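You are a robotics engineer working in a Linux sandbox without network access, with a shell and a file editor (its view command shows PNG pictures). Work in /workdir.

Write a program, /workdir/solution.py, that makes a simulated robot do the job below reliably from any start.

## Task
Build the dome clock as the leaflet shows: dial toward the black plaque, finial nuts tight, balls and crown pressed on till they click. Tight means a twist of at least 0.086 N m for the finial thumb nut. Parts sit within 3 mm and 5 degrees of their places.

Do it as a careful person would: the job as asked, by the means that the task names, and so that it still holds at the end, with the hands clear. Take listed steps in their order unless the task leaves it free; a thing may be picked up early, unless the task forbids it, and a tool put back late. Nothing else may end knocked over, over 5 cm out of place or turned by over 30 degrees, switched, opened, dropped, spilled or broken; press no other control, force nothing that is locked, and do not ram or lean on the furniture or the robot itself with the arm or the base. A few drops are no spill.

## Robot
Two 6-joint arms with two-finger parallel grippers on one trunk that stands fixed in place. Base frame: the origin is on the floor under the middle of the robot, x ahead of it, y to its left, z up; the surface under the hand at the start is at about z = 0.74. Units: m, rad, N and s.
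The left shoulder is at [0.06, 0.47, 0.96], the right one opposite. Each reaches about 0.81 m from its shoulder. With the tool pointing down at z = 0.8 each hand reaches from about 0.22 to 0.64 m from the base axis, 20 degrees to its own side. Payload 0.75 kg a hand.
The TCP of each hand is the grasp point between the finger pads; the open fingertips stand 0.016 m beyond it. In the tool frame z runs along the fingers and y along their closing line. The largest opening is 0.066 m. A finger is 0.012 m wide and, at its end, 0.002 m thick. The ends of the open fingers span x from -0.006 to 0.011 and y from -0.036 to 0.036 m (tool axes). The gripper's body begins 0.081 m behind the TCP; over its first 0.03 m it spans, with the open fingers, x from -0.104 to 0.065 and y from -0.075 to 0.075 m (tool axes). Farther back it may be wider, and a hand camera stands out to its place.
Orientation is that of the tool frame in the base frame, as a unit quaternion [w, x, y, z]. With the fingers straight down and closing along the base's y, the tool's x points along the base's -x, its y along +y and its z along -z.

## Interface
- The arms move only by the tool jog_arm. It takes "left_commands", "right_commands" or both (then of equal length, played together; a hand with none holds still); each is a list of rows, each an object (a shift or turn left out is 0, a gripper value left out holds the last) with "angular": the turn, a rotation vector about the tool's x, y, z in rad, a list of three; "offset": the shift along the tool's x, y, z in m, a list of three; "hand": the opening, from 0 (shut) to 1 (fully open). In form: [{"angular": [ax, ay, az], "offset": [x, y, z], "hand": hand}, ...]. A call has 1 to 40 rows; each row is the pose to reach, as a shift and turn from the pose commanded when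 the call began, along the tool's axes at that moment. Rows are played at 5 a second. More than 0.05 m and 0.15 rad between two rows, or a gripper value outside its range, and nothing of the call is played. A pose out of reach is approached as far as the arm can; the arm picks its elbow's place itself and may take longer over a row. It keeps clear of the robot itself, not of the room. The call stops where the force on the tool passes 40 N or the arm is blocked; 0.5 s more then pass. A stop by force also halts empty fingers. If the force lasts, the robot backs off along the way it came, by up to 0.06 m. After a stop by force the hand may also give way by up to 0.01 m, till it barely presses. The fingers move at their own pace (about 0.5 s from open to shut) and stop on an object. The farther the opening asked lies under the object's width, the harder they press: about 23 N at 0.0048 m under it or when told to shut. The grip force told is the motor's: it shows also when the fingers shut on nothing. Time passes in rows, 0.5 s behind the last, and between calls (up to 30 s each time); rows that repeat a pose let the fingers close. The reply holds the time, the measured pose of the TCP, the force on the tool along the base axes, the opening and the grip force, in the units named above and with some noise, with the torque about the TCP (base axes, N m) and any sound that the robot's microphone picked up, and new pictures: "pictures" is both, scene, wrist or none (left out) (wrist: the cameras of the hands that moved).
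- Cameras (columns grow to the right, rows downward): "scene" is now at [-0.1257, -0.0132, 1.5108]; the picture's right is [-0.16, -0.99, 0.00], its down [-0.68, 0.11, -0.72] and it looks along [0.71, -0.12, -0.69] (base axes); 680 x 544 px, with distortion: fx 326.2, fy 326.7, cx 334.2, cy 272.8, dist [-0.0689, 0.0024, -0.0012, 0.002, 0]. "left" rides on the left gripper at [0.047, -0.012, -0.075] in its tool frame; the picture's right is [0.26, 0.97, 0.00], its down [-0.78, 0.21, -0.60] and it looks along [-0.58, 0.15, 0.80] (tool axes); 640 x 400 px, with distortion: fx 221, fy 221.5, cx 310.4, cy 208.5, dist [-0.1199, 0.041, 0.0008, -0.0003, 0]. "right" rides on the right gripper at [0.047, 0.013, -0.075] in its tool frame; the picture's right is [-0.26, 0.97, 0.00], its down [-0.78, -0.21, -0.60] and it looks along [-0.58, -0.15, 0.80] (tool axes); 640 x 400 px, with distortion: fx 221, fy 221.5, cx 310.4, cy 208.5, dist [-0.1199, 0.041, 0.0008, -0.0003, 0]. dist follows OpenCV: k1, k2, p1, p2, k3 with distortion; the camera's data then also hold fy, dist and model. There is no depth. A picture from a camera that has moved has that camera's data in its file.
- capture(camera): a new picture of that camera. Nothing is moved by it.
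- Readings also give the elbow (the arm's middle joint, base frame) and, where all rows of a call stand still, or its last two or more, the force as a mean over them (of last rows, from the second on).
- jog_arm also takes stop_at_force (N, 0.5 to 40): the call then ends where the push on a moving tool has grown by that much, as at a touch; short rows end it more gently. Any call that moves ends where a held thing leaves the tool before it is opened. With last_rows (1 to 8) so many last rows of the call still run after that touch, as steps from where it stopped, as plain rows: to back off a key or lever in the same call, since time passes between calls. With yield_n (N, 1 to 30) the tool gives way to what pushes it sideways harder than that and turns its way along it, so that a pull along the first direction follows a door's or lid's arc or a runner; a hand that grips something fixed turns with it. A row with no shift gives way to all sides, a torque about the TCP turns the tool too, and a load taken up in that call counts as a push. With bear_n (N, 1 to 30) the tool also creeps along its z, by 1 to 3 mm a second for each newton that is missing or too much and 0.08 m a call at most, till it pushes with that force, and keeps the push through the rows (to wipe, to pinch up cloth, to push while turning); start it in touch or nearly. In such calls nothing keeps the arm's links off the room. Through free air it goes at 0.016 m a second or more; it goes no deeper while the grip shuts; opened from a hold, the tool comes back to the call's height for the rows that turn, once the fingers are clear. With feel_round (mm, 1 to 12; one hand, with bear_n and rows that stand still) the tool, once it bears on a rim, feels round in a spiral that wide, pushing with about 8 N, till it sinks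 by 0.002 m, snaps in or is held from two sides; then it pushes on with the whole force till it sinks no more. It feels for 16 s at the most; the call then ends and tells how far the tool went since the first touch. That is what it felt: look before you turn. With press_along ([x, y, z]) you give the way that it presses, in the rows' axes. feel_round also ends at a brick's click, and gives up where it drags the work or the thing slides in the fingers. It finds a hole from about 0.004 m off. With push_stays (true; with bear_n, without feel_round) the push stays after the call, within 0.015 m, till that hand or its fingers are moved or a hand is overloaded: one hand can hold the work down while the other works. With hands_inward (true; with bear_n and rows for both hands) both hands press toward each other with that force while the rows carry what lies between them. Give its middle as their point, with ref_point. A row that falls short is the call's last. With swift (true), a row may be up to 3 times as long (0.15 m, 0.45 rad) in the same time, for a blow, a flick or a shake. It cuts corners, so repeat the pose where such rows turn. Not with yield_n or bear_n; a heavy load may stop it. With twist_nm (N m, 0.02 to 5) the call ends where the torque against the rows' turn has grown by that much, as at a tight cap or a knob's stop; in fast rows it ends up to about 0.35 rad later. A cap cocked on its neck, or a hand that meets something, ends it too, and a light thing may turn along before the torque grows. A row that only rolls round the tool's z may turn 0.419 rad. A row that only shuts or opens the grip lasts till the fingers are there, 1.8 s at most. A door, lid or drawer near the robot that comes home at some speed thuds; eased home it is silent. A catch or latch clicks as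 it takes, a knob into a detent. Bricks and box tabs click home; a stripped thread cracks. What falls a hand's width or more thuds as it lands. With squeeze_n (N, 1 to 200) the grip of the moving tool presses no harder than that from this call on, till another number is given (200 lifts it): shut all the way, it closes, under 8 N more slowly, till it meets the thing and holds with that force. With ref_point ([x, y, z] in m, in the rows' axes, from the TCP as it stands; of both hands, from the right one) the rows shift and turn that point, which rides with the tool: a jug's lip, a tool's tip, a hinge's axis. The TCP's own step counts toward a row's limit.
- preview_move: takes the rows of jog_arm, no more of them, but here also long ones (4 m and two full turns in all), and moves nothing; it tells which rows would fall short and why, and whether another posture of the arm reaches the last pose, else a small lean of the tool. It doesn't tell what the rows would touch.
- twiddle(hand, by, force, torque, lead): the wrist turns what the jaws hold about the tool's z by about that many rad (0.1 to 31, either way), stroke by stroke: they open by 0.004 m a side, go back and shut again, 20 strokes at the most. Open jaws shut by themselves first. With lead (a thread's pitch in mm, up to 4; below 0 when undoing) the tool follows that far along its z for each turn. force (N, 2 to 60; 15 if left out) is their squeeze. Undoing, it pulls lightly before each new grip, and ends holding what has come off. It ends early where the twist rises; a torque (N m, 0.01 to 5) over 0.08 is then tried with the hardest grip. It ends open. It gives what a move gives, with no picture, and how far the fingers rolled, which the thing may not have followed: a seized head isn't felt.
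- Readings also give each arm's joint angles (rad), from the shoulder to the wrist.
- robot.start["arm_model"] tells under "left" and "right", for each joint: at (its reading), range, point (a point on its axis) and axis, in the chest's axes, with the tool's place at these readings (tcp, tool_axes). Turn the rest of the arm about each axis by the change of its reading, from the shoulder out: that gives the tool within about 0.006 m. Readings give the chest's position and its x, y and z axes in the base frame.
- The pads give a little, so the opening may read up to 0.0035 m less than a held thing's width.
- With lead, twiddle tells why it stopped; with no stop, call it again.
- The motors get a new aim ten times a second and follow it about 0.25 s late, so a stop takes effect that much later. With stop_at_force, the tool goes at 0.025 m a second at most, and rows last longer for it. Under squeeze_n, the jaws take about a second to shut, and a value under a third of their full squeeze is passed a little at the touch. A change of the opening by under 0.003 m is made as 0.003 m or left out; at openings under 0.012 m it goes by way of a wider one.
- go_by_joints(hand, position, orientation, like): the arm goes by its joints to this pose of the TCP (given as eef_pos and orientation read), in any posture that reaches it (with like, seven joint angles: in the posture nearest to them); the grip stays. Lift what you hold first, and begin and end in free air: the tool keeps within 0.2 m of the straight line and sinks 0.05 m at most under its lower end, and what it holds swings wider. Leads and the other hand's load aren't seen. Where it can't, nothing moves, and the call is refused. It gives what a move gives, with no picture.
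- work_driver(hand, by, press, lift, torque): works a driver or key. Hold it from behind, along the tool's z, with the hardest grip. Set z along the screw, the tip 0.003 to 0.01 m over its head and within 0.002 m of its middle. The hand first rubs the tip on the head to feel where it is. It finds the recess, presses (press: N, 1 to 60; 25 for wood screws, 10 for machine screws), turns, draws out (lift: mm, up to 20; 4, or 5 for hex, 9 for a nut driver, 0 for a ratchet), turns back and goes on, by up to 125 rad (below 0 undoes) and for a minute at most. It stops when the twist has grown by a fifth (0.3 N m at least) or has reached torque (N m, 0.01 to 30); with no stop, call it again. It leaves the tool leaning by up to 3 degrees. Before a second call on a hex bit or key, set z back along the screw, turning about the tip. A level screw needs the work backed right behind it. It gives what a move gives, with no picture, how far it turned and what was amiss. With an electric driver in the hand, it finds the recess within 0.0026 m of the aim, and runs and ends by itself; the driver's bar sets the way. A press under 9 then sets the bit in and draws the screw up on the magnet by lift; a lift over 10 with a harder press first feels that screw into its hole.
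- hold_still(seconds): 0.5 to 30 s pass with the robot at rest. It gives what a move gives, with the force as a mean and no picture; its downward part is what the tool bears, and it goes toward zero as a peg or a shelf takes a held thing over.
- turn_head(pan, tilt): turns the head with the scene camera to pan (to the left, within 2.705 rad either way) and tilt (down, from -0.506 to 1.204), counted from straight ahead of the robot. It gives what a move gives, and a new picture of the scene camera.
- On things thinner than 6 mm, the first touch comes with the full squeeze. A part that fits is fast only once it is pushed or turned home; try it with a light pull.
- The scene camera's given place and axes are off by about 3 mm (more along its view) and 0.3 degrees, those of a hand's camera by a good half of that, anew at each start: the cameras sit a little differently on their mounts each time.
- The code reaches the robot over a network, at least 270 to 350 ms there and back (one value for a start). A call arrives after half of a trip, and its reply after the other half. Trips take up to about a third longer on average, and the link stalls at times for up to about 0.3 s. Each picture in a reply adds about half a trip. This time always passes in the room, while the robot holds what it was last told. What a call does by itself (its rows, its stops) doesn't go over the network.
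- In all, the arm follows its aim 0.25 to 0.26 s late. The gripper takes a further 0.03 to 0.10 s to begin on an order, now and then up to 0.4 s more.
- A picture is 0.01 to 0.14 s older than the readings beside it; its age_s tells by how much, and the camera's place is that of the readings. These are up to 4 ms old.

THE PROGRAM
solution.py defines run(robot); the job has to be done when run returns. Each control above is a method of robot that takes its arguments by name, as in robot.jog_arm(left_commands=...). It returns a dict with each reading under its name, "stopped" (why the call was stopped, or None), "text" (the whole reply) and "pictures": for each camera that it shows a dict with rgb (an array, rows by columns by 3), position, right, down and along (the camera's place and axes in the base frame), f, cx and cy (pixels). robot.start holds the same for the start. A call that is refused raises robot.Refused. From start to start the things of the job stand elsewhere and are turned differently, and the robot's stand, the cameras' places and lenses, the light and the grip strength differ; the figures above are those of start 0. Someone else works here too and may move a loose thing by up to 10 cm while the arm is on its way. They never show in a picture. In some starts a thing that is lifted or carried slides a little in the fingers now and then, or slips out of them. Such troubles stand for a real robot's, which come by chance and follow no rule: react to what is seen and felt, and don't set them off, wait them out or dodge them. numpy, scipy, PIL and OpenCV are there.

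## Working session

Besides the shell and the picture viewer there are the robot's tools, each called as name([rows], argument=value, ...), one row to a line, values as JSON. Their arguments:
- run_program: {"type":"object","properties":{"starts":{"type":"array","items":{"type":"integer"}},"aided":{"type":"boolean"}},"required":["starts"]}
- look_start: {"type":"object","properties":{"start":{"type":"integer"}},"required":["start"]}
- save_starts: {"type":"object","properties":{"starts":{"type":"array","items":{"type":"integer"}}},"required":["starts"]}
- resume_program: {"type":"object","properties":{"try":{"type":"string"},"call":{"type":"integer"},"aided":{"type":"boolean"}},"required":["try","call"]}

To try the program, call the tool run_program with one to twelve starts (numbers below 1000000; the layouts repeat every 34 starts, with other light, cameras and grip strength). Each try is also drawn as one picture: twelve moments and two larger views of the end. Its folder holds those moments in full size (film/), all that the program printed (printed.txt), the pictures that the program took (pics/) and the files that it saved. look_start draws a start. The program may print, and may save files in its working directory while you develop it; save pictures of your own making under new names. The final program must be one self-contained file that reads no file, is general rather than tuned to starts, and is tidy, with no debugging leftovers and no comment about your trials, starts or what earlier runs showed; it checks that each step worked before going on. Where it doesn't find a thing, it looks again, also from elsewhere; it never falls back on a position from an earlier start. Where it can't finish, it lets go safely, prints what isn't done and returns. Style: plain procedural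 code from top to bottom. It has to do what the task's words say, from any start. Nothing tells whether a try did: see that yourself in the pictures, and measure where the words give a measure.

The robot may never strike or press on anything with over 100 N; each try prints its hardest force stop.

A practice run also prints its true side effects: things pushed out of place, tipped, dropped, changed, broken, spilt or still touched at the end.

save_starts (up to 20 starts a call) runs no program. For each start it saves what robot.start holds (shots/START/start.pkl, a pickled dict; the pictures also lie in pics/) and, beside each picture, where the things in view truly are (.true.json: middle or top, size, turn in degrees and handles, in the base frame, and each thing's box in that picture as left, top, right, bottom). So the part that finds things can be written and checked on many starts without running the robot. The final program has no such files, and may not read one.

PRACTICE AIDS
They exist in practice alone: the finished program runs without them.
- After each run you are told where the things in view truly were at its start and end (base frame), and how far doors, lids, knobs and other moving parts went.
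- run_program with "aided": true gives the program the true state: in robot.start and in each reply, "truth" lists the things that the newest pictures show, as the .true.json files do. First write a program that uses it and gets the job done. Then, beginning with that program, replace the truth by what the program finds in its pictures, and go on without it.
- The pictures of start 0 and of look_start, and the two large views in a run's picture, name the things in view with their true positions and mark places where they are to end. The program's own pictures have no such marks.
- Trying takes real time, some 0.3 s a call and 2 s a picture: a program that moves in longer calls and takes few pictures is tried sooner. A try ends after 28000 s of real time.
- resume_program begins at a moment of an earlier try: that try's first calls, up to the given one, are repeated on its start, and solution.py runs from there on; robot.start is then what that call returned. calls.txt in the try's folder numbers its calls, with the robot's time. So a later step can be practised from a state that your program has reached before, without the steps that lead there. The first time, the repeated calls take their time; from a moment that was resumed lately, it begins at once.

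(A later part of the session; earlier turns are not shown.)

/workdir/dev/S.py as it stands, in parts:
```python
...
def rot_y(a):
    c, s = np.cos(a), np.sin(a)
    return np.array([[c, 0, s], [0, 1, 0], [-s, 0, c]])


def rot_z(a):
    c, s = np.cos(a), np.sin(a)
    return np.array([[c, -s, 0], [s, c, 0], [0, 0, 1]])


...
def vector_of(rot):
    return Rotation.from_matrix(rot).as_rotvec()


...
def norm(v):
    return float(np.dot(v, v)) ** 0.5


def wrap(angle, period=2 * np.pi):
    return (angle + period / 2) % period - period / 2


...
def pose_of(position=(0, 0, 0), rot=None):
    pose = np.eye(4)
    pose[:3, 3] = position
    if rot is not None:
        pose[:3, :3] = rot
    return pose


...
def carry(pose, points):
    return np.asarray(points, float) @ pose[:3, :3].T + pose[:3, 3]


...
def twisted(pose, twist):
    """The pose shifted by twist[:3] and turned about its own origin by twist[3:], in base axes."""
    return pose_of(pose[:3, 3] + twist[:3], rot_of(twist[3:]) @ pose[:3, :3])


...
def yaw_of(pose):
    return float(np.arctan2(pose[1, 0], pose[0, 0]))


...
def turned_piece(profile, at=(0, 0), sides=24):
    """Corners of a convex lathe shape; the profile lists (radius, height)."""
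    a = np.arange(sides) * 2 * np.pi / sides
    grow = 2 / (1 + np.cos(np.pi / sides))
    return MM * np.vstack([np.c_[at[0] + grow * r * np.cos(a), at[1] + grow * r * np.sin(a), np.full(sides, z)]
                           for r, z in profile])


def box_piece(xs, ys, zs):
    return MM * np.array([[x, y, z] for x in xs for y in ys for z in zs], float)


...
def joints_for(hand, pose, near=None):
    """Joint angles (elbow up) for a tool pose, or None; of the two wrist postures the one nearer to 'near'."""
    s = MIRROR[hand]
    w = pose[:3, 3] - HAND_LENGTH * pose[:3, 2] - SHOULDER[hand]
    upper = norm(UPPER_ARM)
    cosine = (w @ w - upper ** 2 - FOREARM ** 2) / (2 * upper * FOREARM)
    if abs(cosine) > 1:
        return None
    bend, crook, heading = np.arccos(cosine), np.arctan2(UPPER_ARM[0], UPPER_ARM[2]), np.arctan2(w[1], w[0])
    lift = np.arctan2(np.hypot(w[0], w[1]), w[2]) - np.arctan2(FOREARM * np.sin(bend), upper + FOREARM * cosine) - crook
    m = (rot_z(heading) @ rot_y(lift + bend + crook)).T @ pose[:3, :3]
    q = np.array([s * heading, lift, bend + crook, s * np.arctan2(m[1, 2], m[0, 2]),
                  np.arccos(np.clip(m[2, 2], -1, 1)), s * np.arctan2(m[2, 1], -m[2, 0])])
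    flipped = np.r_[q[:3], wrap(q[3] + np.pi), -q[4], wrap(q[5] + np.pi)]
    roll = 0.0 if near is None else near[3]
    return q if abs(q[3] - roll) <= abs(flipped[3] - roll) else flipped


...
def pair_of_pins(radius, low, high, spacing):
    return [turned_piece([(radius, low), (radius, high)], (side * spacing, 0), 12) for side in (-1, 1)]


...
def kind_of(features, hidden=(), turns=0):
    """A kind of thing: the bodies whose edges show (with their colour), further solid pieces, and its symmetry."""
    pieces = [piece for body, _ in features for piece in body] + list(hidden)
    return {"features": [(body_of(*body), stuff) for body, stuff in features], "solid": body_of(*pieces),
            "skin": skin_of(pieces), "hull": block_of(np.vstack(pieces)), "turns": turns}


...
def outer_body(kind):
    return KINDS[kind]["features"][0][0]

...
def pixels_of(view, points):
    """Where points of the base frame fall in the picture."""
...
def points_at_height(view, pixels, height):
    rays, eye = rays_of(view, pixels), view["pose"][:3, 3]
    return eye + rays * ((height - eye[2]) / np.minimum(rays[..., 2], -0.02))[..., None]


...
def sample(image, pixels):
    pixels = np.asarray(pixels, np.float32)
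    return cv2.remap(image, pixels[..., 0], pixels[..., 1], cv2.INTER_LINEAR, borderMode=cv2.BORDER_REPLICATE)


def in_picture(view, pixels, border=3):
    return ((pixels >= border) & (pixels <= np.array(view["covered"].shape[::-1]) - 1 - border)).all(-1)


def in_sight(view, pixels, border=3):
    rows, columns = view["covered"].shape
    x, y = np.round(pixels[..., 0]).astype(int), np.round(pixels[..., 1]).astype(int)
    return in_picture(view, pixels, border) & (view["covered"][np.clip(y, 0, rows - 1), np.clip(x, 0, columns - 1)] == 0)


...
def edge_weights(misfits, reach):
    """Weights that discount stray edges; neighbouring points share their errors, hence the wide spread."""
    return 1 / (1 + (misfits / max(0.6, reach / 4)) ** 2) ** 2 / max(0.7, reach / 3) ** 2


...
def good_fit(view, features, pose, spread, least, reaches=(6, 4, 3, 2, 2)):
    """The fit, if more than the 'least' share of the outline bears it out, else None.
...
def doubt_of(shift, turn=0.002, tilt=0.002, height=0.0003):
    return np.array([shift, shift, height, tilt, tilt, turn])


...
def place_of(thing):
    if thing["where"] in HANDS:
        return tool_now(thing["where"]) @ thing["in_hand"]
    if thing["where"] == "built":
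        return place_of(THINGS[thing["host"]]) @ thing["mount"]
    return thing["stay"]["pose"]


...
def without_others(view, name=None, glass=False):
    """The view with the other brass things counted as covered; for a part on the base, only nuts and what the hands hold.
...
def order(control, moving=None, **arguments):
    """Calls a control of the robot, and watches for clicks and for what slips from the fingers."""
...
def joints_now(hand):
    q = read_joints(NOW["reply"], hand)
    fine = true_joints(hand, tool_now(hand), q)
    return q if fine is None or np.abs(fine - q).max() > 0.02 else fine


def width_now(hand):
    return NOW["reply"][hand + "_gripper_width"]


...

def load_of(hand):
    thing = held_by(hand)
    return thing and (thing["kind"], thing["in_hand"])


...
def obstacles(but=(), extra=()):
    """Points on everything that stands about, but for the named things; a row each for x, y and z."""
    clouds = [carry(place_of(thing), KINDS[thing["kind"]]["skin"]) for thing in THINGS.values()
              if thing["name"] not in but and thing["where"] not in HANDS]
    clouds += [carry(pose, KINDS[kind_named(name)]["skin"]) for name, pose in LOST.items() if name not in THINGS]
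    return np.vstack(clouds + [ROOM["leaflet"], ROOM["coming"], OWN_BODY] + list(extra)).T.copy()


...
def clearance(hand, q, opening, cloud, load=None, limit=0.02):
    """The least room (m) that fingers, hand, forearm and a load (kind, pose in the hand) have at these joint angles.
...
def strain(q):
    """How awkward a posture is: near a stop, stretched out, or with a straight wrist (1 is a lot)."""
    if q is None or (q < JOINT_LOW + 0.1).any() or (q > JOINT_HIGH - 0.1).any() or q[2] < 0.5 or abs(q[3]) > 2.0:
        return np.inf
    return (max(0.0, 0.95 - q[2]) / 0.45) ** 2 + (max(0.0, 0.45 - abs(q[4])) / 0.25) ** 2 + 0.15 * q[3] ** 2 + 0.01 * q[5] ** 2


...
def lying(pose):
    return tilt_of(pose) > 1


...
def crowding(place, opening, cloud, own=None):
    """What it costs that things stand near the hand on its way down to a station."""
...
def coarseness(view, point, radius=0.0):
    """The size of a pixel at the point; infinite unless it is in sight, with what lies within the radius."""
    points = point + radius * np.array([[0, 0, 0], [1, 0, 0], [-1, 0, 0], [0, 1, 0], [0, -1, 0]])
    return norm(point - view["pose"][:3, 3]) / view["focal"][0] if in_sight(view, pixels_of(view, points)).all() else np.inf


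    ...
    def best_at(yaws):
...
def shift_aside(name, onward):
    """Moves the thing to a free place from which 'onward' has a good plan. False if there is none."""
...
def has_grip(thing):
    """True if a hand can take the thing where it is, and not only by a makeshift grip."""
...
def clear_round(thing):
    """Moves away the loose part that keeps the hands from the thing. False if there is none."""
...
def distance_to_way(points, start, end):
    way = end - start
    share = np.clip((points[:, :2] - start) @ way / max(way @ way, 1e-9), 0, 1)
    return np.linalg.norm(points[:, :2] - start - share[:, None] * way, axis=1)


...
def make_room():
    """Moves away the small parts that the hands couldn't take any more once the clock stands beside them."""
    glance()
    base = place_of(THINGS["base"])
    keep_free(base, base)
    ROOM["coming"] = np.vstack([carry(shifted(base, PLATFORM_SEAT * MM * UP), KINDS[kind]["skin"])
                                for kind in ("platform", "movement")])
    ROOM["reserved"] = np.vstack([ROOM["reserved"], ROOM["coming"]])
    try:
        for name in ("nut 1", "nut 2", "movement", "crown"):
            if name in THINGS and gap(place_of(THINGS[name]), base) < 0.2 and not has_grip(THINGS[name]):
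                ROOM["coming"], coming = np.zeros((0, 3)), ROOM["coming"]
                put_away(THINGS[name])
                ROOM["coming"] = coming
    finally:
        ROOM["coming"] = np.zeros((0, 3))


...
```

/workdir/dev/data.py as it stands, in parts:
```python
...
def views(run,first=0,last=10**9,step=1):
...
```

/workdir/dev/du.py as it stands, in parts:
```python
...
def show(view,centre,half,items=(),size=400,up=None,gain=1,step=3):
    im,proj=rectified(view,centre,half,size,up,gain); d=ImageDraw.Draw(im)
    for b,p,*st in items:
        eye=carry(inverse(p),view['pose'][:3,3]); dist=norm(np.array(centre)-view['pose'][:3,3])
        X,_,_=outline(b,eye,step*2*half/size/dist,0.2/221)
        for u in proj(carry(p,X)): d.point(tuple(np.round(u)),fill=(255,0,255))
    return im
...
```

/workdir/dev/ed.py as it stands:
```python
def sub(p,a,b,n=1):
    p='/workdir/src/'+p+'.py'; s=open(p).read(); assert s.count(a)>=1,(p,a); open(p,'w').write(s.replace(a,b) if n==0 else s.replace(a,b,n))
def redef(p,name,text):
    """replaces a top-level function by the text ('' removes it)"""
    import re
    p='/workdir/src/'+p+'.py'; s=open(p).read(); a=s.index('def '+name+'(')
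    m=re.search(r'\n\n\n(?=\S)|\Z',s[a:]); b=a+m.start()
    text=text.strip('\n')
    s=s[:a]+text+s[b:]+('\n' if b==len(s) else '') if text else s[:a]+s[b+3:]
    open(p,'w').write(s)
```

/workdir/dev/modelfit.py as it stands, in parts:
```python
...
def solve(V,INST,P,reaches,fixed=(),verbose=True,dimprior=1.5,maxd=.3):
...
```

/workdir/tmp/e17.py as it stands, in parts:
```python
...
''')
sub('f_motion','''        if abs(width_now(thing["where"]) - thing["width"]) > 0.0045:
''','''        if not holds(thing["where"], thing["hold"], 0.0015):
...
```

```bash
cd /workdir; cat src/m_*.py; cat dev/H.py; cat dev/build.py
```

```text
# ---------------------------------------------------------------- the whole job

ATTEMPTS = 10
TROUBLES = (RuntimeError, LookupError, ValueError)  # a check failed, a thing has gone missing, a fit has no solution


def stand_back():
    """After a mishap, a hand that is down among the things lets go of what isn't its load, and rises clear of them."""
    for hand in HANDS:
        if not parked(hand):
            ARMS[hand].update(aim=None, trim=np.zeros(6))
            rest(hand)
            if not held_by(hand) and width_now(hand) < 0.05:
                set_opening(hand, width_now(hand) + 0.009)
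            for _ in range(6):
                room = clearance(hand, joints_now(hand), width_now(hand), obstacles(), load_of(hand), 0.03)
                low = room < 0.025 or tool_now(hand)[2, 3] < TABLE + 0.07
                if not low or not joints_along(hand, [shifted(tool_now(hand), 0.04 * UP)], joints_now(hand)):
                    break
                rise(hand, 0.04)


def give_up():
    """Sets down what a hand still holds, and takes the arms away."""
    for action in (stand_back, unload, park):
        try:
            action()
        except (*TROUBLES, NOW["robot"].Refused) as trouble:
            print("While giving up:", trouble)


def unload():
    for thing in filter(None, map(held_by, HANDS)):
        shift_aside(thing["name"], lambda pose: {"cost": 0.0})


def carry_out(title, step):
    """Does one step; after a mishap it looks the table over and goes on from where things then are."""
    for attempt in range(ATTEMPTS):
        try:
            if attempt:
                stand_back()
            if step is not survey and (attempt or missing()):
                if any(thing is not NOW["part"] or thing["kind"] == "dome" for thing in filter(None, map(held_by, HANDS))):
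                    unload()
                take_stock()
                for name in GROUPS[-1]:
                    if name not in THINGS and not any(map(held_by, HANDS)):
                        clear_deck(name)
            step()
            return True
        except (*TROUBLES, NOW["robot"].Refused) as trouble:
            print("At %s: %s." % (title, trouble))
    return False


def run(robot):
    NOW.update(robot=robot, reply=robot.start)
    for hand in HANDS:
        ARMS[hand]["aim"] = read_pose(robot.start, hand)
    for number, (title, step) in enumerate(STEPS):
        if not carry_out(title, step):
            give_up()
            print("Not done:", ", ".join(title for title, _ in STEPS[number:]))
            return
    print("The clock is built.")
"""dev harness: logs every call, keeps replies (pictures included) for later."""
import sys, time, traceback, os
sys.path.insert(0,'/workdir/dev')
from du import *
import S
L={'f':None,'n':0,'replies':[],'tag':'','t0':0,'depth':0}
def say(*a,show=False):
    print(*a,file=L['f'],flush=True)
    if show: print(*a)
def tag(t): L['tag']=t; say('##',t)
def brief(r,h):
    p=S.true_pose(h,read_joints(r,h),read_pose(r,h))
    return f"{h[0].upper()} {np.round(p[:3,3]*1000,1)} F{r[h+'_wrist_force']} T{r[h+'_wrist_torque']} w{r[h+'_gripper_width']*1000:.1f} g{r[h+'_gripper_force']}"
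class Proxy:
    def __init__(s,robot): s.robot=robot; s.start=robot.start; s.Refused=robot.Refused
    def __getattr__(s,control):
        def call(**a):
            try: r=getattr(s.robot,control)(**a)
            except s.robot.Refused as e:
                say('REFUSED',control,str(e)[:150]); L['n']+=L.get('count_refused',0); raise
            L['n']+=1
            h=a.get('hand') or ('left' if 'left_commands' in a else 'right' if 'right_commands' in a else None)
            extra=[l for l in r['text'].split('\n') if l and not l.startswith(('left_','right_','chest','head','time')) and 'joints allow' not in l]
            opts={k:v for k,v in a.items() if not k.endswith('commands') and k not in('hand','position','orientation','like') and v!='none'}
            say(f"{L['n']:4d} {r.get('time',0):6.1f}/{time.time()-L['t0']:.0f} {control[:6]}{len(a.get(str(h)+'_commands',[]))}",brief(r,h) if h and h+'_eef_pos' in r else '',opts or '',r['stopped'] or '',extra or '')
            k=dict(r,tag=L['tag'],n=L['n'],errors={c:e.copy() for c,e in S.ERRORS.items()},args=a); k.pop('text')
            if r.get('pictures'):
                k['things']={t['name']:(t['kind'],t['where'],S.place_of(t)) for t in S.THINGS.values()}
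                k['pictures']={c:dict(p,rgb=cv2.imencode('.jpg',p['rgb'][...,::-1],[cv2.IMWRITE_JPEG_QUALITY,97,cv2.IMWRITE_JPEG_SAMPLING_FACTOR,cv2.IMWRITE_JPEG_SAMPLING_FACTOR_444])[1]) for c,p in r['pictures'].items()}
            L['replies'].append(k); L['time']=r.get('time',L.get('time',0))
            if r.get('truth'): L['truth']=r['truth']
            return r
        return call
def short(x):
    if isinstance(x,dict):
        if 'name' in x: return x['name']
        if 'cost' in x and 'hand' in x:
            t=x.get('take',{}).get('tool'); u=x.get('set',{}).get('tool')
            return f"<{x['hand'][0]} c{x['cost']:.1f}"+''.join(f" lean{tilt_of(p@FLIP)/DEG:.0f}" for p in (t,u) if p is not None)+'>'
        if 'camera' in x: return 'view'+str(x.get('seen',''))
        return 'dict'
    if isinstance(x,np.ndarray): return str(np.round(x[:3,3]*1000,1))+f'y{yaw_of(x)/DEG:.1f}t{tilt_of(x)/DEG:.1f}' if x.shape==(4,4) else str(np.round(x,4)) if x.size<7 else 'arr'
    if isinstance(x,(list,tuple)): return str(list(x)) if all(isinstance(y,str) for y in x) else f'[{len(x)}]'
    if isinstance(x,float): return f'{x:.4f}'
    return '' if callable(x) else str(x)
def trace(name,after=None,before=True):
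    f=getattr(S,name)
    def g(*a,**k):
        if before: say('>',name,*[short(x) for x in a])
        out=f(*a,**k)
        if after: say('<',name,after(out,*a))
        return out
    setattr(S,name,g)
def state(names=None): return '; '.join(f"{t['name']}:{t['where'][0]} {short(place_of(t))}" for t in S.THINGS.values() if names is None or t['name'] in names)
def begin(robot,n=0):
    robot=Proxy(robot)
    L.update(f=open('log.txt','w'),n=n,replies=[],t0=time.time())
    S.NOW.update(robot=robot,reply=robot.start)
    for h in HANDS: S.ARMS[h]['aim']=read_pose(robot.start,h)
    L['replies'].append(dict(robot.start,tag='start',n=n))
    S.print=lambda *a: (say('!!',L['n'],*a,show=True), sys.exc_info()[0] not in (None,RuntimeError) and say(traceback.format_exc()[-600:],show=True))
    for n in ('take','set_down','seat_part','leave','drag','settle_base','tighten','take_stock','stand_back','search','preview','bring','clear_deck'): trace(n)
    trace('true_rest',lambda o,v,k,*a:f'{k} {len(v)} {o[0]:.2f} {short(o[1])}',False); trace('seek_on_deck',lambda o,*a:f'{o[0]:.2f} {short(o[1])}',False)
    trace('sits',lambda o,*a:o,False); trace('dome_is_home',lambda o:f"{o} {short(S.THINGS['dome']['mount'])}",False)
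    trace('press_on',lambda o,t,*a:t['clicked']); trace('examine_ball',lambda o,n:state([n])); trace('ball_pose',lambda o,*a:f'{short(o[0])} {o[1]:.2f}',False); trace('examine',lambda o,*a:short(place_of(o)))
    trace('check_front',lambda o,n:state([n])); trace('front_evidence',lambda o,*a:'%.2f'%o,False)
    trace('notice',lambda o,*a:' '.join(x.replace(' ','') for x in o),False)
    trace('measure_held',lambda o,t,*a:f"{o} {short(t['in_hand'])}",False)
    trace('find',lambda o,n,v:state(n),False); trace('find_turn',lambda o,t,*a:f"{o} {short(place_of(t))}",False)
    trace('refit',lambda o,t,*a:f"{o} {short(place_of(t))}",False); trace('find_rods',lambda o,*a:state(['base']),False)
    trace('let_down',lambda o,h,g,e,s:f"{o} miss {np.round(miss(h,g)*1e3,1)} short {s*1e3:.1f} q3 {joints_now(h)[2]:.2f}"); trace('lower',lambda o,h,g,*a:f"{o} miss {np.round(miss(h,g)*1e3,1)}",False)
    return robot
def end():
    pickle.dump(L['replies'],open('log.pkl','wb')); say('calls %d sim %.0f real %.0f'%(L['n'],L.get('time',0),time.time()-L['t0']),show=True)
STATE=('LOST','THINGS','STAYS','DOUBT','ERRORS','ARMS','ROOM','COLOUR_GAIN')
def checkpoint(name):
    pickle.dump((L['n'],{k:getattr(S,k) for k in STATE}),open(f'ck_{name}.pkl','wb')); say('CHECKPOINT',name,L['n'],'|',state())
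def restore(path):
    n,d=pickle.load(open(path,'rb')); L['n']=n
    for k,v in d.items():
        o=getattr(S,k)
        if isinstance(o,list): o[:]=v
        else: o.clear(); o.update(v)
def guarded(f):
    def run(robot):
        robot=begin(robot)
        try: f(robot)
        except Exception: say(traceback.format_exc()[-700:],show=True)
        finally: end()
    return run
def job(first=0,last=99,attempts=None):
    if attempts: S.ATTEMPTS=attempts
    for k,(title,step) in enumerate(S.STEPS):
        if first<=k<=last:
            tag(title)
            if not S.carry_out(title,step):
                say('FAILED at',title,show=True); checkpoint('fail'); return
            checkpoint(str(k))
def replies(run):
    R=pickle.load(open(glob.glob(f'/workdir/runs/{run}*/log.pkl')[0],'rb'))
    return {r['n']:r for r in R}
def view_at(R,n,cam=None,errors=True):
    r=R[n]; cam=cam or list(r['pictures'])[0]; p=r['pictures'][cam]
    if p['rgb'].ndim<3: p['rgb']=cv2.imdecode(p['rgb'],1)[...,::-1]
    if errors and 'errors' in r:
        for c,e in r['errors'].items(): S.ERRORS[c]=e.copy()
    v=view_of(r,cam); v['n']=n; v['tag']=r['tag']; v['things']=r.get('things'); return v
def ori(az,lean=0): return rot_z(az*DEG)@rot_y(-lean*DEG)@FLIP[:3,:3]
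def true(*names):
    for t in L.get('truth',[]):
        if NAMES.get(t['name']) in names: say('   TRUE',t['name'],t['centre'],'yaw',t['yaw'],'tilt',t['tilt'],t['foot_top_z'])
def inject(count=3,kinds=('pendulum','pillar','platform','nut','movement','crown')):
    """dev only: lets go of some parts at lift or in mid travel, to exercise the recoveries"""
    start=int(os.getcwd().split('start')[-1]); rng=np.random.default_rng(start)
    todo={kinds[(start+k*(1+start//6%2))%len(kinds)]:rng.choice(['lift','way']) for k in range(count)}
    say('INJECT',{k:str(v) for k,v in todo.items()},show=True)
    rise,swing=S.rise,S.swing
    def due(hand,when):
        t=S.held_by(hand)
        if t and todo.get(t['kind'])==when: del todo[t['kind']]; return True
    def drop(hand): say('DROP',short(tool_now(hand))); S.set_opening(hand,min(.066,width_now(hand)+.008))
    def r(hand,height):
        if due(hand,'lift'): rise(hand,rng.uniform(.03,.08)); drop(hand)
        return rise(hand,height)
    def s(hand,q):
        if due(hand,'way'): here=joints_now(hand); swing(hand,here+(q-here)*rng.uniform(.15,.6)); drop(hand)
        return swing(hand,q)
    S.rise,S.swing=r,s
def inject_deck(kinds):
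    """dev only: drops parts on the base's deck"""
    start=int(os.getcwd().split('start')[-1]); rng=np.random.default_rng(start); todo=dict(kinds); bring=S.bring
    say('INJECT DECK',kinds,show=True)
    def b(thing,plan,goal):
        k=thing['kind']
        if k in todo and goal[2,3]>TABLE+.03 and len(S.built(k))>=todo[k]:
            del todo[k]; base=place_of(THINGS['base'])
            goals=[g for a in (65,90,115,245,270,295) for g in S.all_round(base@pose_of([.047*np.cos(a*DEG),.047*np.sin(a*DEG),.031]))]
            p=S.plan_carry(thing,None,goals,LIFT)
            if p:
                bring(thing,p,p['goal'])
                for h in (.04,.015,.004): S.slide(p['hand'],S.tool_for(thing,p['goal'],h))
                say('DROP'); S.set_opening(p['hand'],width_now(p['hand'])+.008)
        return bring(thing,plan,goal)
    S.bring=b
import glob,sys
def source(): return ''.join(open(f).read() for f in sorted(glob.glob('/workdir/src/*.py')))
if __name__=='__main__':
    open('/workdir/dev/S.py','w').write(source())
```

```bash
cd /workdir/dev; python -c "import du,H"; cd ..; awk 'length>120' dev/S.py | wc -l; awk 'length>125' dev/S.py | wc -l;  awk 'length>130' dev/S.py | wc -l; cat > tmp/unused.py <<'E'
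import ast,re,collections
src=open('/workdir/dev/S.py').read(); t=ast.parse(src)
loads=collections.Counter(n.id for n in ast.walk(t) if isinstance(n,ast.Name) and isinstance(n.ctx,ast.Load))
for n in t.body:
    names=[]
    if isinstance(n,ast.FunctionDef): names=[n.name]
    elif isinstance(n,ast.Assign): names=[x.id for tg in n.targets for x in ast.walk(tg) if isinstance(x,ast.Name)]
    elif isinstance(n,(ast.Import,ast.ImportFrom)): names=[a.asname or a.name for a in n.names]
    for x in names:
        if not loads[x]: print('unused',x)
top=set()
for n in t.body:
    if isinstance(n,ast.FunctionDef):
        if n.name in top: print('dup',n.name)
        top.add(n.name)
    elif isinstance(n,ast.Assign): top|={x.id for tg in n.targets for x in ast.walk(tg) if isinstance(x,ast.Name)}
    elif isinstance(n,(ast.Import,ast.ImportFrom)): top|={a.asname or a.name for a in n.names}
import builtins
for f in t.body:
    if isinstance(f,ast.FunctionDef):
        st={x.id for x in ast.walk(f) if isinstance(x,ast.Name) and isinstance(x.ctx,ast.Store)}|{a.arg for a in ast.walk(f) if isinstance(a,ast.arg)}|{g.name for g in ast.walk(f) if isinstance(g,ast.FunctionDef) and g is not f}|{h.name for h in ast.walk(f) if isinstance(h,ast.ExceptHandler) and h.name}
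        ld={x.id for x in ast.walk(f) if isinstance(x,ast.Name) and isinstance(x.ctx,ast.Load)}
        for x in st-ld-{'_'}: print('local unused',f.name,x)
        for x in ld-st-top-set(dir(builtins)): print('undefined',f.name,x)
        for x in st&top: print('shadows',f.name,x)
E
python tmp/unused.py; which black autopep8 yapf 2>/dev/null; grep -n "" dev/S.py | awk 'length>126' | cut -c1-60 | head -80
```

```text
68
27
10
unused run
shadows joints_for roll
shadows view_of picture
shadows stay_terms strain
shadows station rise
shadows plan_carry take
shadows plan_stop rest
shadows plan_drag take
local unused unload pose
329:DISC = [turned_piece([(77, 0), (77, 12.5), (72, 19.5)], 
334:                    [PLAQUE, turned_piece([(8.7, DECK), 
340:    "platform": kind_of([([box_piece((-58, 58), (-14.3, 
344:    "movement": kind_of([([box_piece((-24, 24), (-14, 14
346:    "crown": kind_of([([turned_piece([(2.5, 0), (2.5, 9)
424:    woody = cv2.dilate((cv2.blur(view["wood"], (span, sp
513:        fall = {"any": np.linalg.norm(change, axis=2) / 
568:            weighted = slopes.T * edge_weights(misfits -
659:    """Notes that the base has moved with all that is on
698:        pieces = [carry(rider["mount"], piece) for rider
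747:            weight = 1 / (1 + strain @ np.linalg.solve(s
813:    """Fits a resting thing in the view, by its silhouet
876:# For each arm: the commanded pose if it is known, what 
968:        commands = [{"offset": step[:3, 3].tolist(), "an
1015:        arm["way"] = arm["way"] + (np.sign(rate) - arm[
1182:    return (max(0.0, 0.95 - q[2]) / 0.45) ** 2 + (max(0
1212:    """Ways by the joints: the direct one, ways that ke
1226:                yield [here] + [np.clip(q, JOINT_LOW + 
1399:    cloud, own, best = obstacles([thing["name"]]), carr
1430:    cost = (np.maximum(0.06 - room, 0) / 0.04) ** 2 + (
1488:FRONTS = {"base": box_piece((-9, -3, 3, 9), (-76.3,), (
1521:        ROOM["leaflet"] = np.array([[x, y, TABLE] + hei
1539:            (x, y), (long, wide), angle = cv2.minAreaRe
1563:        view["thin"] = np.clip(cv2.GaussianBlur(blue - 
1596:    return norm(point - view["pose"][:3, 3]) / view["fo
1612:    return [(rot_z(k * 2 * np.pi / count) @ rot_y(tilt 
1638:    """How a part lies at the spot by several close vie
1652:    change, sight = np.linalg.norm(sample(view["rgb"], 
1674:    """The share of the outline that a close view bears
1754:        farther = best_at(sorted(yaw_of(pose) + np.arra
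1763:    """Above 0 if the views show the plaque or the dial
1783:    """Where the view has a ball's centre, the ways fro
1901:        if min(clearance(hand, joints_now(hand), width,
1949:                cost = strain(q) + 15 * more + 0.1 * no
2016:    clear = [view for view in (without_others(view, nam
2117:    """Measures the base from several sides. It may hav
2204:        if any(fit(views[-1], features, pose, doubt_of(
2213:    radius * MM * np.r_[np.cos(a), np.sin(a), 0, 0, 0, 
2231:    It is taken to be within about 'shift' of where it 
2247:        starts = [twisted(pose, axes @ np.r_[slip * acr
2250:        fits = [good_fit(view, features, start, spread(
2251:        least = 0.12 + max(fit(view, [(body, "any") for
2252:        found = max((other for other in fits if other a
2413:    """The plan that 'onward' makes for the thing, afte
2419:        if not (thing["where"] == "loose" and not has_g
2521:    places = [(cost + crowding(place, opening, cloud), 
2557:            room = distance_to_way(carry(pose, KINDS[th
2596:    """A grip with which one hand can slide the base to
2610:                        cost += crowding(take, grip["op
2692:    return min(left, key=lambda thing: (thing["where"] 
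2711:    """Presses a ball till it clicks. The pendulum may 
2872:    """One long stroke on a nut; the twists that are re
2898:    """Runs the nut down its rod stroke by stroke, then
3021:STEPS = [("finding the parts", survey), ("placing the b
3070:                if any(thing is not NOW["part"] or thin
```

```bash
cd /workdir; cp -r src tmp/src_before_tidy; for f in src/*.py; do awk -v f=$(basename $f .py | cut -c1) 'length>120{print f":"NR": "$0}' $f; done
```

```text
c:24:     arm = [box_piece((0, PIN_CIRCLE), (-3.3, 3.3), (14.3, 17.3)), turned_piece([(6, 14), (6, 17.3)], (PIN_CIRCLE, 0), 16),
c:56: DISC = [turned_piece([(77, 0), (77, 12.5), (72, 19.5)], sides=64), turned_piece([(62, 19), (62, 25), (60, DECK)], sides=64)]
c:61:                     [PLAQUE, turned_piece([(8.7, DECK), (8.7, SOCKET_TOP)])] + pair_of_pins(2, DECK, ROD_TOP, ROD), turns=1),
c:63:     "ball": kind_of([([turned_piece([(10.3 * np.cos(a), 8.4 + 10.3 * np.sin(a)) for a in np.linspace(-0.95, 1.45, 12)])],
c:67:     "platform": kind_of([([box_piece((-58, 58), (-14.3, 14.3), (0, 3))], "brass"), (pair_of_pins(2.5, 3, 13, 14), "pale")],
c:71:     "movement": kind_of([([box_piece((-24, 24), (-14, 14), (0, 60.5)), DIAL, turned_piece([(7.2, 60), (7.2, 72)])], "works")],
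c:73:     "crown": kind_of([([turned_piece([(2.5, 0), (2.5, 9)], sides=12), turned_piece([(5.6, 8.6), (5.6, 9.6), (3.8, 11.4)], sides=16),
c:78:                     [turned_piece([(67, 0)] + [(67 * np.cos(a), 132 + 67 * np.sin(a)) for a in np.linspace(0, 1.4, 7)])]),
d:57:     woody = cv2.dilate((cv2.blur(view["wood"], (span, span)) > 0.85).astype(np.uint8), np.ones((2 * span + 3,) * 2, np.uint8))
d:123:     return in_picture(view, pixels, border) & (view["covered"][np.clip(y, 0, rows - 1), np.clip(x, 0, columns - 1)] == 0)
d:146:         fall = {"any": np.linalg.norm(change, axis=2) / 1.5, "dark": -change.mean(2), "pale": change[..., 2]}[stuff][:, 4:-4]
d:201:             weighted = slopes.T * edge_weights(misfits - slopes @ step, reach * soften) * min(1, 120 / max(len(misfits), 1))
e:45:     """Notes that the base has moved with all that is on it; only its round disc is fitted till its turn is found again."""
e:84:         pieces = [carry(rider["mount"], piece) for rider in riders(name) for piece in outer_body(rider["kind"])["corners"]]
e:133:             weight = 1 / (1 + strain @ np.linalg.solve(sighting["information"] + np.diag([1e4] * 3 + [10] * 3), strain) / 30)
e:172:     """The view with the other brass things counted as covered; for a part on the base, only nuts and what the hands hold.
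e:199:     """Fits a resting thing in the view, by its silhouette first where its place is in doubt. None if it doesn't show well."""
f:10: # For each arm: the commanded pose if it is known, what is added to the joints' lead, where each joint stands in its friction
f:12: ARMS = {hand: {"aim": None, "trim": np.zeros(6), "way": np.zeros(6), "point": np.zeros(3), "idle": 0.0} for hand in HANDS}
f:102:         commands = [{"offset": step[:3, 3].tolist(), "angular": vector_of(step[:3, :3]).tolist()} for step in steps[:count]]
f:107:         if "robot's body" in order("jog_arm", hand, **{hand + "_commands": commands, "pictures": "none", **more})["text"]:
f:149:         arm["way"] = arm["way"] + (np.sign(rate) - arm["way"]) * np.interp(np.abs(rate), [0.0005, 0.0015, 0.008], [0, 0.7, 1])
g:90:     return (max(0.0, 0.95 - q[2]) / 0.45) ** 2 + (max(0.0, 0.45 - abs(q[4])) / 0.25) ** 2 + 0.15 * q[3] ** 2 + 0.01 * q[5] ** 2
g:120:     """Ways by the joints: the direct one, ways that keep the tool's lean over higher stops, and ways that lean the arm back."""
g:134:                 yield [here] + [np.clip(q, JOINT_LOW + [0.05, 0.05, 0.4, 0.05, 0.05, 0.05], JOINT_HIGH - 0.05) for q in stops] + [goal]
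h:134:             ends = [end for end in goals @ grip["grip"] if end[2, 2] < lowest and (lying(goals[0]) or not grip["rough"])]
h:141:     cloud, own, best = obstacles([thing["name"]]), carry(place_of(thing) if held else here, KINDS[kind]["skin"]).T, {"cost": np.inf}
h:158:     return pose_of([spot[0] - middle[0], spot[1] - middle[1], TABLE - (np.vstack(solid["corners"]) @ rot[2]).min()], rot)
h:172:     cost = (np.maximum(0.06 - room, 0) / 0.04) ** 2 + (np.maximum(0.14 - tall, 0) / 0.08) ** 2 + ((reach - 0.43) / 0.15) ** 2
h:187:     """The best carry to a place on the table from where 'onward' has a plan, or else to one where it can be stood up."""
i:22: FRONTS = {"base": box_piece((-9, -3, 3, 9), (-76.3,), (11.5, 13)), "movement": box_piece((-16, -8, 8, 16), (-18.4,), (24, 47))}
i:55:         ROOM["leaflet"] = np.array([[x, y, TABLE] + height * rising for x, y in wall[::2] for height in np.arange(0, 0.29, 0.02)])
i:73:             (x, y), (long, wide), angle = cv2.minAreaRect(points_at_height(view, blob, TABLE + height)[:, :2].astype(np.float32))
i:97:         view["thin"] = np.clip(cv2.GaussianBlur(blue - cv2.morphologyEx(blue, cv2.MORPH_OPEN, np.ones((9, 9))), (0, 0), 1.5), 0, 30)
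i:130:     return norm(point - view["pose"][:3, 3]) / view["focal"][0] if in_sight(view, pixels_of(view, points)).all() else np.inf
i:146:     return [(rot_z(k * 2 * np.pi / count) @ rot_y(tilt * DEG) @ rot_z(turn * DEG), odd) for tilt, turn, count, odd in RESTS[kind]
i:172:     """How a part lies at the spot by several close views: in one of the usual ways, unless it clearly leans on something."""
i:186:     change, sight = np.linalg.norm(sample(view["rgb"], inner) - sample(view["rgb"], outer), axis=2), in_sight(view, outer)
i:208:     """The share of the outline that a close view bears out once a resting thing is fitted from this pose, and the fit."""
i:288:         farther = best_at(sorted(yaw_of(pose) + np.array([-0.5, 0.5, 1]) * np.pi, key=lambda yaw: abs(wrap(yaw - yaw_of(first)))))
i:297:     """Above 0 if the views show the plaque or the dial where the thing's pose has it, below 0 if they show it opposite."""
i:317:     """Where the view has a ball's centre, the ways from there to its outline, and how far that lies outside a sphere's."""
i:355:     centre = np.linalg.lstsq(np.vstack(squares), np.hstack([square @ rim[0] for square, (_, rim) in zip(squares, rims)]),
j:65:         if min(clearance(hand, joints_now(hand), width, cloud) for width in np.linspace(width_now(hand), opening, 6)) > 0.006:
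j:113:                 cost = strain(q) + 15 * more + 0.1 * norm(q - here) + (-3 * sight[2] if low else 0.2 * abs(lean - 5) * DEG) + 3 * busy
j:180:     clear = [view for view in (without_others(view, name, glass=True) for view in views) if coarseness(view, point) < np.inf]
j:281:     """Measures the base from several sides. It may have turned by 'within', which its rods show, or the platform on them."""
j:368:         if any(fit(views[-1], features, pose, doubt_of(0.001, 0.002, 0.01, 0.001), (3, 2, 2))["share"] > 0.6 for pose in poses):
k:7:     radius * MM * np.r_[np.cos(a), np.sin(a), 0, 0, 0, 0] for radius in (1.4, 2.5) for a in np.arange(5) * 0.4 * np.pi + radius]
k:25:     It is taken to be within about 'shift' of where it was, unless it clearly shows to have slid farther between the pads.
k:41:         starts = [twisted(pose, axes @ np.r_[slip * across, 0, turn, 0]) for slip in np.arange(-5, 6, 2.5) * MM for turn in turns]
k:44:         fits = [good_fit(view, features, start, spread(0.0015, 0.002 + 0.4 * turns.max()), 0.65, (7, 5, 3, 2)) for start in starts]
k:45:         least = 0.12 + max(fit(view, [(body, "any") for body, _ in features], pose, near)["share"], found["share"] if found else 0)
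k:46:         found = max((other for other in fits if other and other["share"] > least), key=lambda other: other["share"], default=found)
k:207:     """The plan that 'onward' makes for the thing, after stops on the table to turn it or bring it nearer where need be."""
k:213:         if not (thing["where"] == "loose" and not has_grip(thing) and clear_round(thing)) and not shift_aside(name, onward):
k:223:     """Lets the held thing down till the tool is at the goal, or 'short' of it; it meets its mate 'entry' above the goal.
k:315:     places = [(cost + crowding(place, opening, cloud), place) for cost, place in sorted(places, key=lambda pair: pair[0])[:40]]
l:21:             room = distance_to_way(carry(pose, KINDS[thing["kind"]]["skin"][::7]), start, goal[:2, 3]).min() - BASE_RADIUS
l:60:     """A grip with which one hand can slide the base to the goal, turning it as far as it can; that takes the wide grip."""
l:74:                         cost += crowding(take, grip["opening"], cloud, own) + crowding({"hand": hand, "path": path, "crowding": None},
l:156:     return min(left, key=lambda thing: (thing["where"] == "loose") * gap(place_of(thing), place_of(THINGS["base"])))["name"]
l:175:     """Presses a ball till it clicks. The pendulum may spin under the fingers, so at need the other balls are pressed too."""
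l:208:     """The carry that sets a ball down as nearly upright as can be; for one that lies on its top, any heading will do."""
l:336:     """One long stroke on a nut; the twists that are read while it runs free are gathered. False once it turns stiffly."""
l:362:     """Runs the nut down its rod stroke by stroke, then turns it tight; one that was run down before is tried for that first."""
l:485: STEPS = [("finding the parts", survey), ("placing the base", place_base), ("the pendulum", fit_pendulum), ("the balls", fit_balls),
m:46:                 if any(thing is not NOW["part"] or thing["kind"] == "dome" for thing in filter(None, map(held_by, HANDS))):
```

```bash
cd /workdir; cat > tmp/tidy1.py <<'EOF'
import glob
R={}
def r(key,text,n=1): R[key]=(text.strip('\n'),n)
r('c:24','''
    arm = [box_piece((0, PIN_CIRCLE), (-3.3, 3.3), (14.3, 17.3)),
           turned_piece([(6, 14), (6, 17.3)], (PIN_CIRCLE, 0), 16),
''')
r('c:56','''
DISC = [turned_piece([(77, 0), (77, 12.5), (72, 19.5)], sides=64),
        turned_piece([(62, 19), (62, 25), (60, DECK)], sides=64)]
''')
r('c:61','''
                    [PLAQUE, turned_piece([(8.7, DECK), (8.7, SOCKET_TOP)])] + pair_of_pins(2, DECK, ROD_TOP, ROD),
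                    turns=1),
''')
r('c:63','''
    "ball": kind_of([([turned_piece([(10.3 * np.cos(a), 8.4 + 10.3 * np.sin(a))
                                     for a in np.linspace(-0.95, 1.45, 12)])], "brass")]),
''',2)
r('c:67','''
    "platform": kind_of([([box_piece((-58, 58), (-14.3, 14.3), (0, 3))], "brass"),
                         (pair_of_pins(2.5, 3, 13, 14), "pale")], turns=2),
''',2)
r('c:71','''
    "movement": kind_of([([box_piece((-24, 24), (-14, 14), (0, 60.5)), DIAL,
                           turned_piece([(7.2, 60), (7.2, 72)])], "works")], turns=1),
''',2)
r('c:73','''
    "crown": kind_of([([turned_piece([(2.5, 0), (2.5, 9)], sides=12),
                        turned_piece([(5.6, 8.6), (5.6, 9.6), (3.8, 11.4)], sides=16),
''')
r('c:78','''
                    [turned_piece([(67, 0)] + [(67 * np.cos(a), 132 + 67 * np.sin(a))
                                               for a in np.linspace(0, 1.4, 7)])]),
''')
r('d:57','''
    woody = (cv2.blur(view["wood"], (span, span)) > 0.85).astype(np.uint8)
    woody = cv2.dilate(woody, np.ones((2 * span + 3,) * 2, np.uint8))
''')
r('d:123','''
    covered = view["covered"][np.clip(y, 0, rows - 1), np.clip(x, 0, columns - 1)]
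    return in_picture(view, pixels, border) & (covered == 0)
''')
r('d:146','''
        fall = (np.linalg.norm(change, axis=2) / 1.5 if stuff == "any" else change[..., 2])[:, 4:-4]
''')
r('d:201','''
            weights = edge_weights(misfits - slopes @ step, reach * soften)
            weighted = slopes.T * weights * min(1, 120 / max(len(misfits), 1))
''')
r('e:45','''
    """Notes that the base has moved with all that is on it; only its disc is fitted till its turn is found again."""
''')
r('e:84','''
        pieces = [carry(rider["mount"], piece)
                  for rider in riders(name) for piece in outer_body(rider["kind"])["corners"]]
''')
r('e:133','''
            firmness = sighting["information"] + np.diag([1e4] * 3 + [10] * 3)
            weight = 1 / (1 + strain @ np.linalg.solve(firmness, strain) / 30)
''')
r('e:172','''
    """The view with the other brass things counted as covered; for a part on the base, only nuts and what is held.
''')
r('e:199','''
    """Fits a resting thing in the view, by its silhouette first if its place is in doubt. None if it doesn't show."""
''')
r('f:10','''
# For each arm: the commanded pose if it is known, what is added to the joints' lead, where each joint stands in its
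# friction band (-1 to 1), the point of the tool that is to be placed exactly, and the push that is read in free air.
ARMS = {hand: {"aim": None, "trim": np.zeros(6), "way": np.zeros(6), "point": np.zeros(3), "idle": 0.0}
        for hand in HANDS}
''',3)
r('f:102','''
        commands = [{"offset": step[:3, 3].tolist(), "angular": vector_of(step[:3, :3]).tolist()}
                    for step in steps[:count]]
''')
r('f:107','''
        reply = order("jog_arm", hand, **{hand + "_commands": commands, "pictures": "none", **more})
        if "robot's body" in reply["text"]:
''')
r('f:149','''
        turning = np.interp(np.abs(rate), [0.0005, 0.0015, 0.008], [0, 0.7, 1])
        arm["way"] = arm["way"] + (np.sign(rate) - arm["way"]) * turning
''')
r('g:90','''
    stretched, straight = max(0.0, 0.95 - q[2]) / 0.45, max(0.0, 0.45 - abs(q[4])) / 0.25
    return stretched ** 2 + straight ** 2 + 0.15 * q[3] ** 2 + 0.01 * q[5] ** 2
''')
r('g:120','''
    """Ways by the joints: the direct one, ways over higher stops, and ways that lean the arm back."""
''')
r('g:134','''
                low, high = JOINT_LOW + [0.05, 0.05, 0.4, 0.05, 0.05, 0.05], JOINT_HIGH - 0.05
                yield [here] + [np.clip(q, low, high) for q in stops] + [goal]
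''')
r('h:134','''
            ends = [end for end in goals @ grip["grip"]
                    if end[2, 2] < lowest and (lying(goals[0]) or not grip["rough"])]
''')
r('h:141','''
    cloud, own = obstacles([thing["name"]]), carry(place_of(thing) if held else here, KINDS[kind]["skin"]).T
    best = {"cost": np.inf}
''')
r('h:158','''
    lowest = (np.vstack(solid["corners"]) @ rot[2]).min()
    return pose_of([spot[0] - middle[0], spot[1] - middle[1], TABLE - lowest], rot)
''')
r('h:172','''
    cost = (np.maximum(0.06 - room, 0) / 0.04) ** 2 + (np.maximum(0.14 - tall, 0) / 0.08) ** 2
    cost += ((reach - 0.43) / 0.15) ** 2
''')
r('h:187','''
    """The best carry to a place on the table from where 'onward' has a plan, or else where it can be stood up."""
''')
r('i:22','''
FRONTS = {"base": box_piece((-9, -3, 3, 9), (-76.3,), (11.5, 13)),
          "movement": box_piece((-16, -8, 8, 16), (-18.4,), (24, 47))}
''')
r('i:55','''
        ROOM["leaflet"] = np.array([[x, y, TABLE] + height * rising
                                    for x, y in wall[::2] for height in np.arange(0, 0.29, 0.02)])
''')
r('i:73','''
            top = points_at_height(view, blob, TABLE + height)[:, :2]
            (x, y), (long, wide), angle = cv2.minAreaRect(top.astype(np.float32))
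''')
r('i:97','''
        thin = blue - cv2.morphologyEx(blue, cv2.MORPH_OPEN, np.ones((9, 9)))
        view["thin"] = np.clip(cv2.GaussianBlur(thin, (0, 0), 1.5), 0, 30)
''')
r('i:130','''
    if not in_sight(view, pixels_of(view, points)).all():
        return np.inf
    return norm(point - view["pose"][:3, 3]) / view["focal"][0]
''')
r('i:146','''
    return [(rot_z(k * 2 * np.pi / count) @ rot_y(tilt * DEG) @ rot_z(turn * DEG), odd)
            for tilt, turn, count, odd in RESTS[kind]
''')
r('i:172','''
    """How a part lies at the spot by several close views: in a usual way, unless it clearly leans on something."""
''')
r('i:186','''
    change = np.linalg.norm(sample(view["rgb"], inner) - sample(view["rgb"], outer), axis=2)
    sight = in_sight(view, outer)
''')
r('i:208','''
    """The share of the outline that a close view bears out once a resting thing is fitted from here, and the fit."""
''')
r('i:288','''
        quarters = yaw_of(pose) + np.array([-0.5, 0.5, 1]) * np.pi
        farther = best_at(sorted(quarters, key=lambda yaw: abs(wrap(yaw - yaw_of(first)))))
''')
r('i:297','''
    """Above 0 if the views show the plaque or the dial where the thing's pose has it, below 0 if it is opposite."""
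''')
r('i:317','''
    """A ball's centre by the view, the ways from there to its outline, and how far that lies outside a sphere's."""
''')
r('i:355','''
    across = np.hstack([square @ rim[0] for square, (_, rim) in zip(squares, rims)])
    centre = np.linalg.lstsq(np.vstack(squares), across, rcond=None)[0]
''',2)
r('j:65','''
        widths = np.linspace(width_now(hand), opening, 6)
        if min(clearance(hand, joints_now(hand), width, cloud) for width in widths) > 0.006:
''')
r('j:113','''
                slant = -3 * sight[2] if low else 0.2 * abs(lean - 5) * DEG
                cost = strain(q) + 15 * more + 0.1 * norm(q - here) + slant + 3 * busy
''')
r('j:180','''
    clear = [without_others(view, name, glass=True) for view in views]
    clear = [view for view in clear if coarseness(view, point) < np.inf]
''')
r('j:281','''
    """Measures the base from several sides. It may have turned by 'within', which its rods or the platform show."""
''')
r('j:368','''
        spread = doubt_of(0.001, 0.002, 0.01, 0.001)
        if any(fit(views[-1], features, pose, spread, (3, 2, 2))["share"] > 0.6 for pose in poses):
''')
r('k:6','''
SEARCH = ([np.r_[0, 0, 0, 0, 0, turn * DEG] for turn in (0, 0, 1.7, -1.7)]
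          + [radius * MM * np.r_[np.cos(a), np.sin(a), 0, 0, 0, 0]
             for radius in (1.4, 2.5) for a in np.arange(5) * 0.4 * np.pi + radius])
''',2)
r('k:25','''
    It is taken to be within about 'shift' of where it was, unless it has clearly slid farther between the pads.
''')
r('k:41','''
        starts = [twisted(pose, axes @ np.r_[slip * across, 0, turn, 0])
                  for slip in np.arange(-5, 6, 2.5) * MM for turn in turns]
''')
r('k:44','''
        wide = spread(0.0015, 0.002 + 0.4 * turns.max())
        fits = [good_fit(view, features, start, wide, 0.65, (7, 5, 3, 2)) for start in starts]
        unmoved = fit(view, [(body, "any") for body, _ in features], pose, near)["share"]
        least = 0.12 + max(unmoved, found["share"] if found else 0)
        better = [other for other in fits if other and other["share"] > least]
        found = max(better, key=lambda other: other["share"], default=found)
''',3)
r('k:207','''
    """The plan that 'onward' makes for the thing, after stops on the table to turn it or bring it nearer at need."""
''')
r('k:213','''
        freed = thing["where"] == "loose" and not has_grip(thing) and clear_round(thing)
        if not freed and not shift_aside(name, onward):
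''')
r('k:223','''
    """Lets the held thing down till the tool is at the goal, or 'short' of it; it meets its mate 'entry' higher.
''')
r('k:315','''
    places = sorted(places, key=lambda pair: pair[0])[:40]
    places = [(cost + crowding(place, opening, cloud), place) for cost, place in places]
''')
r('l:21','''
            points = carry(pose, KINDS[thing["kind"]]["skin"][::7])
            room = distance_to_way(points, start, goal[:2, 3]).min() - BASE_RADIUS
''')
r('l:60','''
    """A grip with which one hand can slide the base to the goal, turning it as far as it can (by a wide grip only)."""
''')
r('l:74','''
                        on_the_way = {"hand": hand, "path": path, "crowding": None}
                        cost += crowding(take, grip["opening"], cloud, own)
                        cost += crowding(on_the_way, grip["opening"], cloud)
''',2)
r('l:156','''
    base = place_of(THINGS["base"])
    return min(left, key=lambda thing: (thing["where"] == "loose") * gap(place_of(thing), base))["name"]
''')
r('l:175','''
    """Presses a ball till it clicks. The pendulum may spin under the fingers, so at need all balls are pressed."""
''')
r('l:208','''
    """The carry that sets a ball down as nearly upright as can be; for one on its top, any heading will do."""
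''')
r('l:336','''
    """One long stroke on a nut, gathering the twists that are read while it runs free. False once it turns stiffly."""
''')
r('l:362','''
    """Runs the nut down its rod stroke by stroke, then turns it tight; one that was run down before is tried first."""
''')
r('l:485','''
STEPS = [("finding the parts", survey), ("placing the base", place_base), ("the pendulum", fit_pendulum),
         ("the balls", fit_balls), ("turning the pendulum true", true_pendulum), ("the pillars", fit_pillars),
         ("the platform", fit_platform), ("the nuts", fit_nuts), ("the movement", fit_movement),
         ("the crown", fit_crown), ("the dome", fit_dome), ("clearing the hands", park)]
''',4)
r('m:46','''
                if any(thing is not NOW["part"] or thing["kind"] == "dome" for thing in held_things()):
''')
for f in sorted(glob.glob('src/*.py')):
    k=f[4]; lines=open(f).read().split('\n')
    for key in sorted((x for x in R if x[0]==k),key=lambda x:-int(x[2:])):
        n=int(key[2:]); text,c=R[key]; lines[n-1:n-1+c]=text.split('\n')
    open(f,'w').write('\n'.join(lines))
EOF
python tmp/tidy1.py; grep -n '"dark"' src/*.py; cd dev; python - <<'EOF'
from ed import *
sub('f_motion','''def load_of(hand):''','''def held_things():
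    return [thing for thing in THINGS.values() if thing["where"] in HANDS]


def load_of(hand):''')
sub('f_motion','for thing in filter(None, map(held_by, HANDS)):','for thing in held_things():')
sub('m_run','for thing in filter(None, map(held_by, HANDS)):','for thing in held_things():')
sub('m_run','not any(map(held_by, HANDS))','not held_things()')
sub('l_steps','not any(map(held_by, HANDS))','not held_things()')
sub('b_arm','''    roll = 0.0 if near is None else near[3]
    return q if abs(q[3] - roll) <= abs(flipped[3] - roll) else flipped''','''    wanted = 0.0 if near is None else near[3]
    return q if abs(q[3] - wanted) <= abs(flipped[3] - wanted) else flipped''')
EOF
cd ..; python - <<'EOF'
import re,ast
def rename(f,func,a,b):
    p=f'/workdir/src/{f}.py'; s=open(p).read(); t=ast.parse(s)
    fn=[n for n in t.body if isinstance(n,ast.FunctionDef) and n.name==func][0]
    L=s.split('\n')
    nodes=[(n.lineno,n.col_offset) for n in ast.walk(fn) if (isinstance(n,ast.Name) and n.id==a) or (isinstance(n,ast.arg) and n.arg==a)]
    for l,c in sorted(nodes,reverse=True):
        assert L[l-1][c:c+len(a)]==a; L[l-1]=L[l-1][:c]+b+L[l-1][c+len(a):]
    open(p,'w').write('\n'.join(L))
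rename('d_vision','view_of','picture','shot')
rename('e_world','stay_terms','strain','tug')
rename('h_grips','station','rise','height')
rename('h_grips','plan_carry','take','pick_up')
rename('h_grips','plan_stop','rest','pose')
rename('l_steps','plan_drag','take','hold')
EOF
cd dev; python -c "import du,H"; cd ..; python tmp/unused.py;  for f in src/*.py; do awk -v f=$(basename $f .py | cut -c1) 'length>120{print f":"NR": "$0}' $f; done; diff -r tmp/src_before_tidy src -x __pycache__ | grep '^<' | awk 'length<=122' | cut -c1-125
```

```text
unused run
local unused unload pose
<     roll = 0.0 if near is None else near[3]
<     return q if abs(q[3] - roll) <= abs(flipped[3] - roll) else flipped
<                       "brass")]),
<                         turns=2),
<                         turns=1),
<     picture = reply["pictures"][camera]
<     u, _, vt = np.linalg.svd(np.array([picture["right"], picture["down"], picture["along"]], float).T)
<     view = {"camera": camera, "read": pose_of(picture["position"], u @ vt), "dist": np.array(picture["dist"], float),
<             "focal": np.array([picture["f"], picture["fy"]]), "centre": np.array([picture["cx"], picture["cy"]])}
<     rgb = picture["rgb"].astype(np.float32)
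<         strain = sighting["pull"] - sighting["information"] @ off
<         pull += weight * slopes.T @ strain
< # band (-1 to 1), the point of the tool that is to be placed exactly, and the push that is read in free air.
<     for thing in filter(None, map(held_by, HANDS)):
< def station(hand, tool, rise):
<     path = joints_along(hand, (shifted(tool, share * rise * UP) for share in (0, 0.15, 0.4, 0.7, 1)))
<     return {"hand": hand, "tool": tool, "rise": rise, "path": path, "cost": cost, "crowding": None}
<             take = {"cost": 0.0, "crowding": 0.0} if held or not ends else station(hand, here @ grip["grip"], LIFT)
<             for end in ends if take["cost"] < np.inf else ():
<                 options.append((grip["cost"] + take["cost"] + 1.5 * sets[key]["cost"], take, sets[key], grip))
<     for cost, take, put_down, grip in sorted(options, key=lambda option: option[0]):
<         cost += crowding(take, grip["opening"], cloud, own)
<             best = dict(grip, cost=cost, hand=put_down["hand"], take=take, set=put_down,
<             for group in [rests] if rot is standing and not KINDS[kind]["turns"] else [[rest] for rest in rests[::2]]:
<                              rcond=None)[0]
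< SEARCH = [np.r_[0, 0, 0, 0, 0, turn * DEG] for turn in (0, 0, 1.7, -1.7)] + [
<                 take = station(hand, here @ grip["grip"], LIFT)
<                 cost = take["cost"] + 3 * (1 - share) * abs(twist[5])
<                 path = cost < best["cost"] and joints_along(hand, way + [shifted(way[-1], LIFT * UP)], take["path"][0])
<                                                                                        grip["opening"], cloud)
<                         best = dict(grip, cost=cost, hand=hand, take=take, goal=end)
<     if not built("pillar") and not any(map(held_by, HANDS)):
<          ("turning the pendulum true", true_pendulum), ("the pillars", fit_pillars), ("the platform", fit_platform),
<          ("the nuts", fit_nuts), ("the movement", fit_movement), ("the crown", fit_crown), ("the dome", fit_dome),
<          ("clearing the hands", park)]
<     for thing in filter(None, map(held_by, HANDS)):
<                     if name not in THINGS and not any(map(held_by, HANDS)):
```

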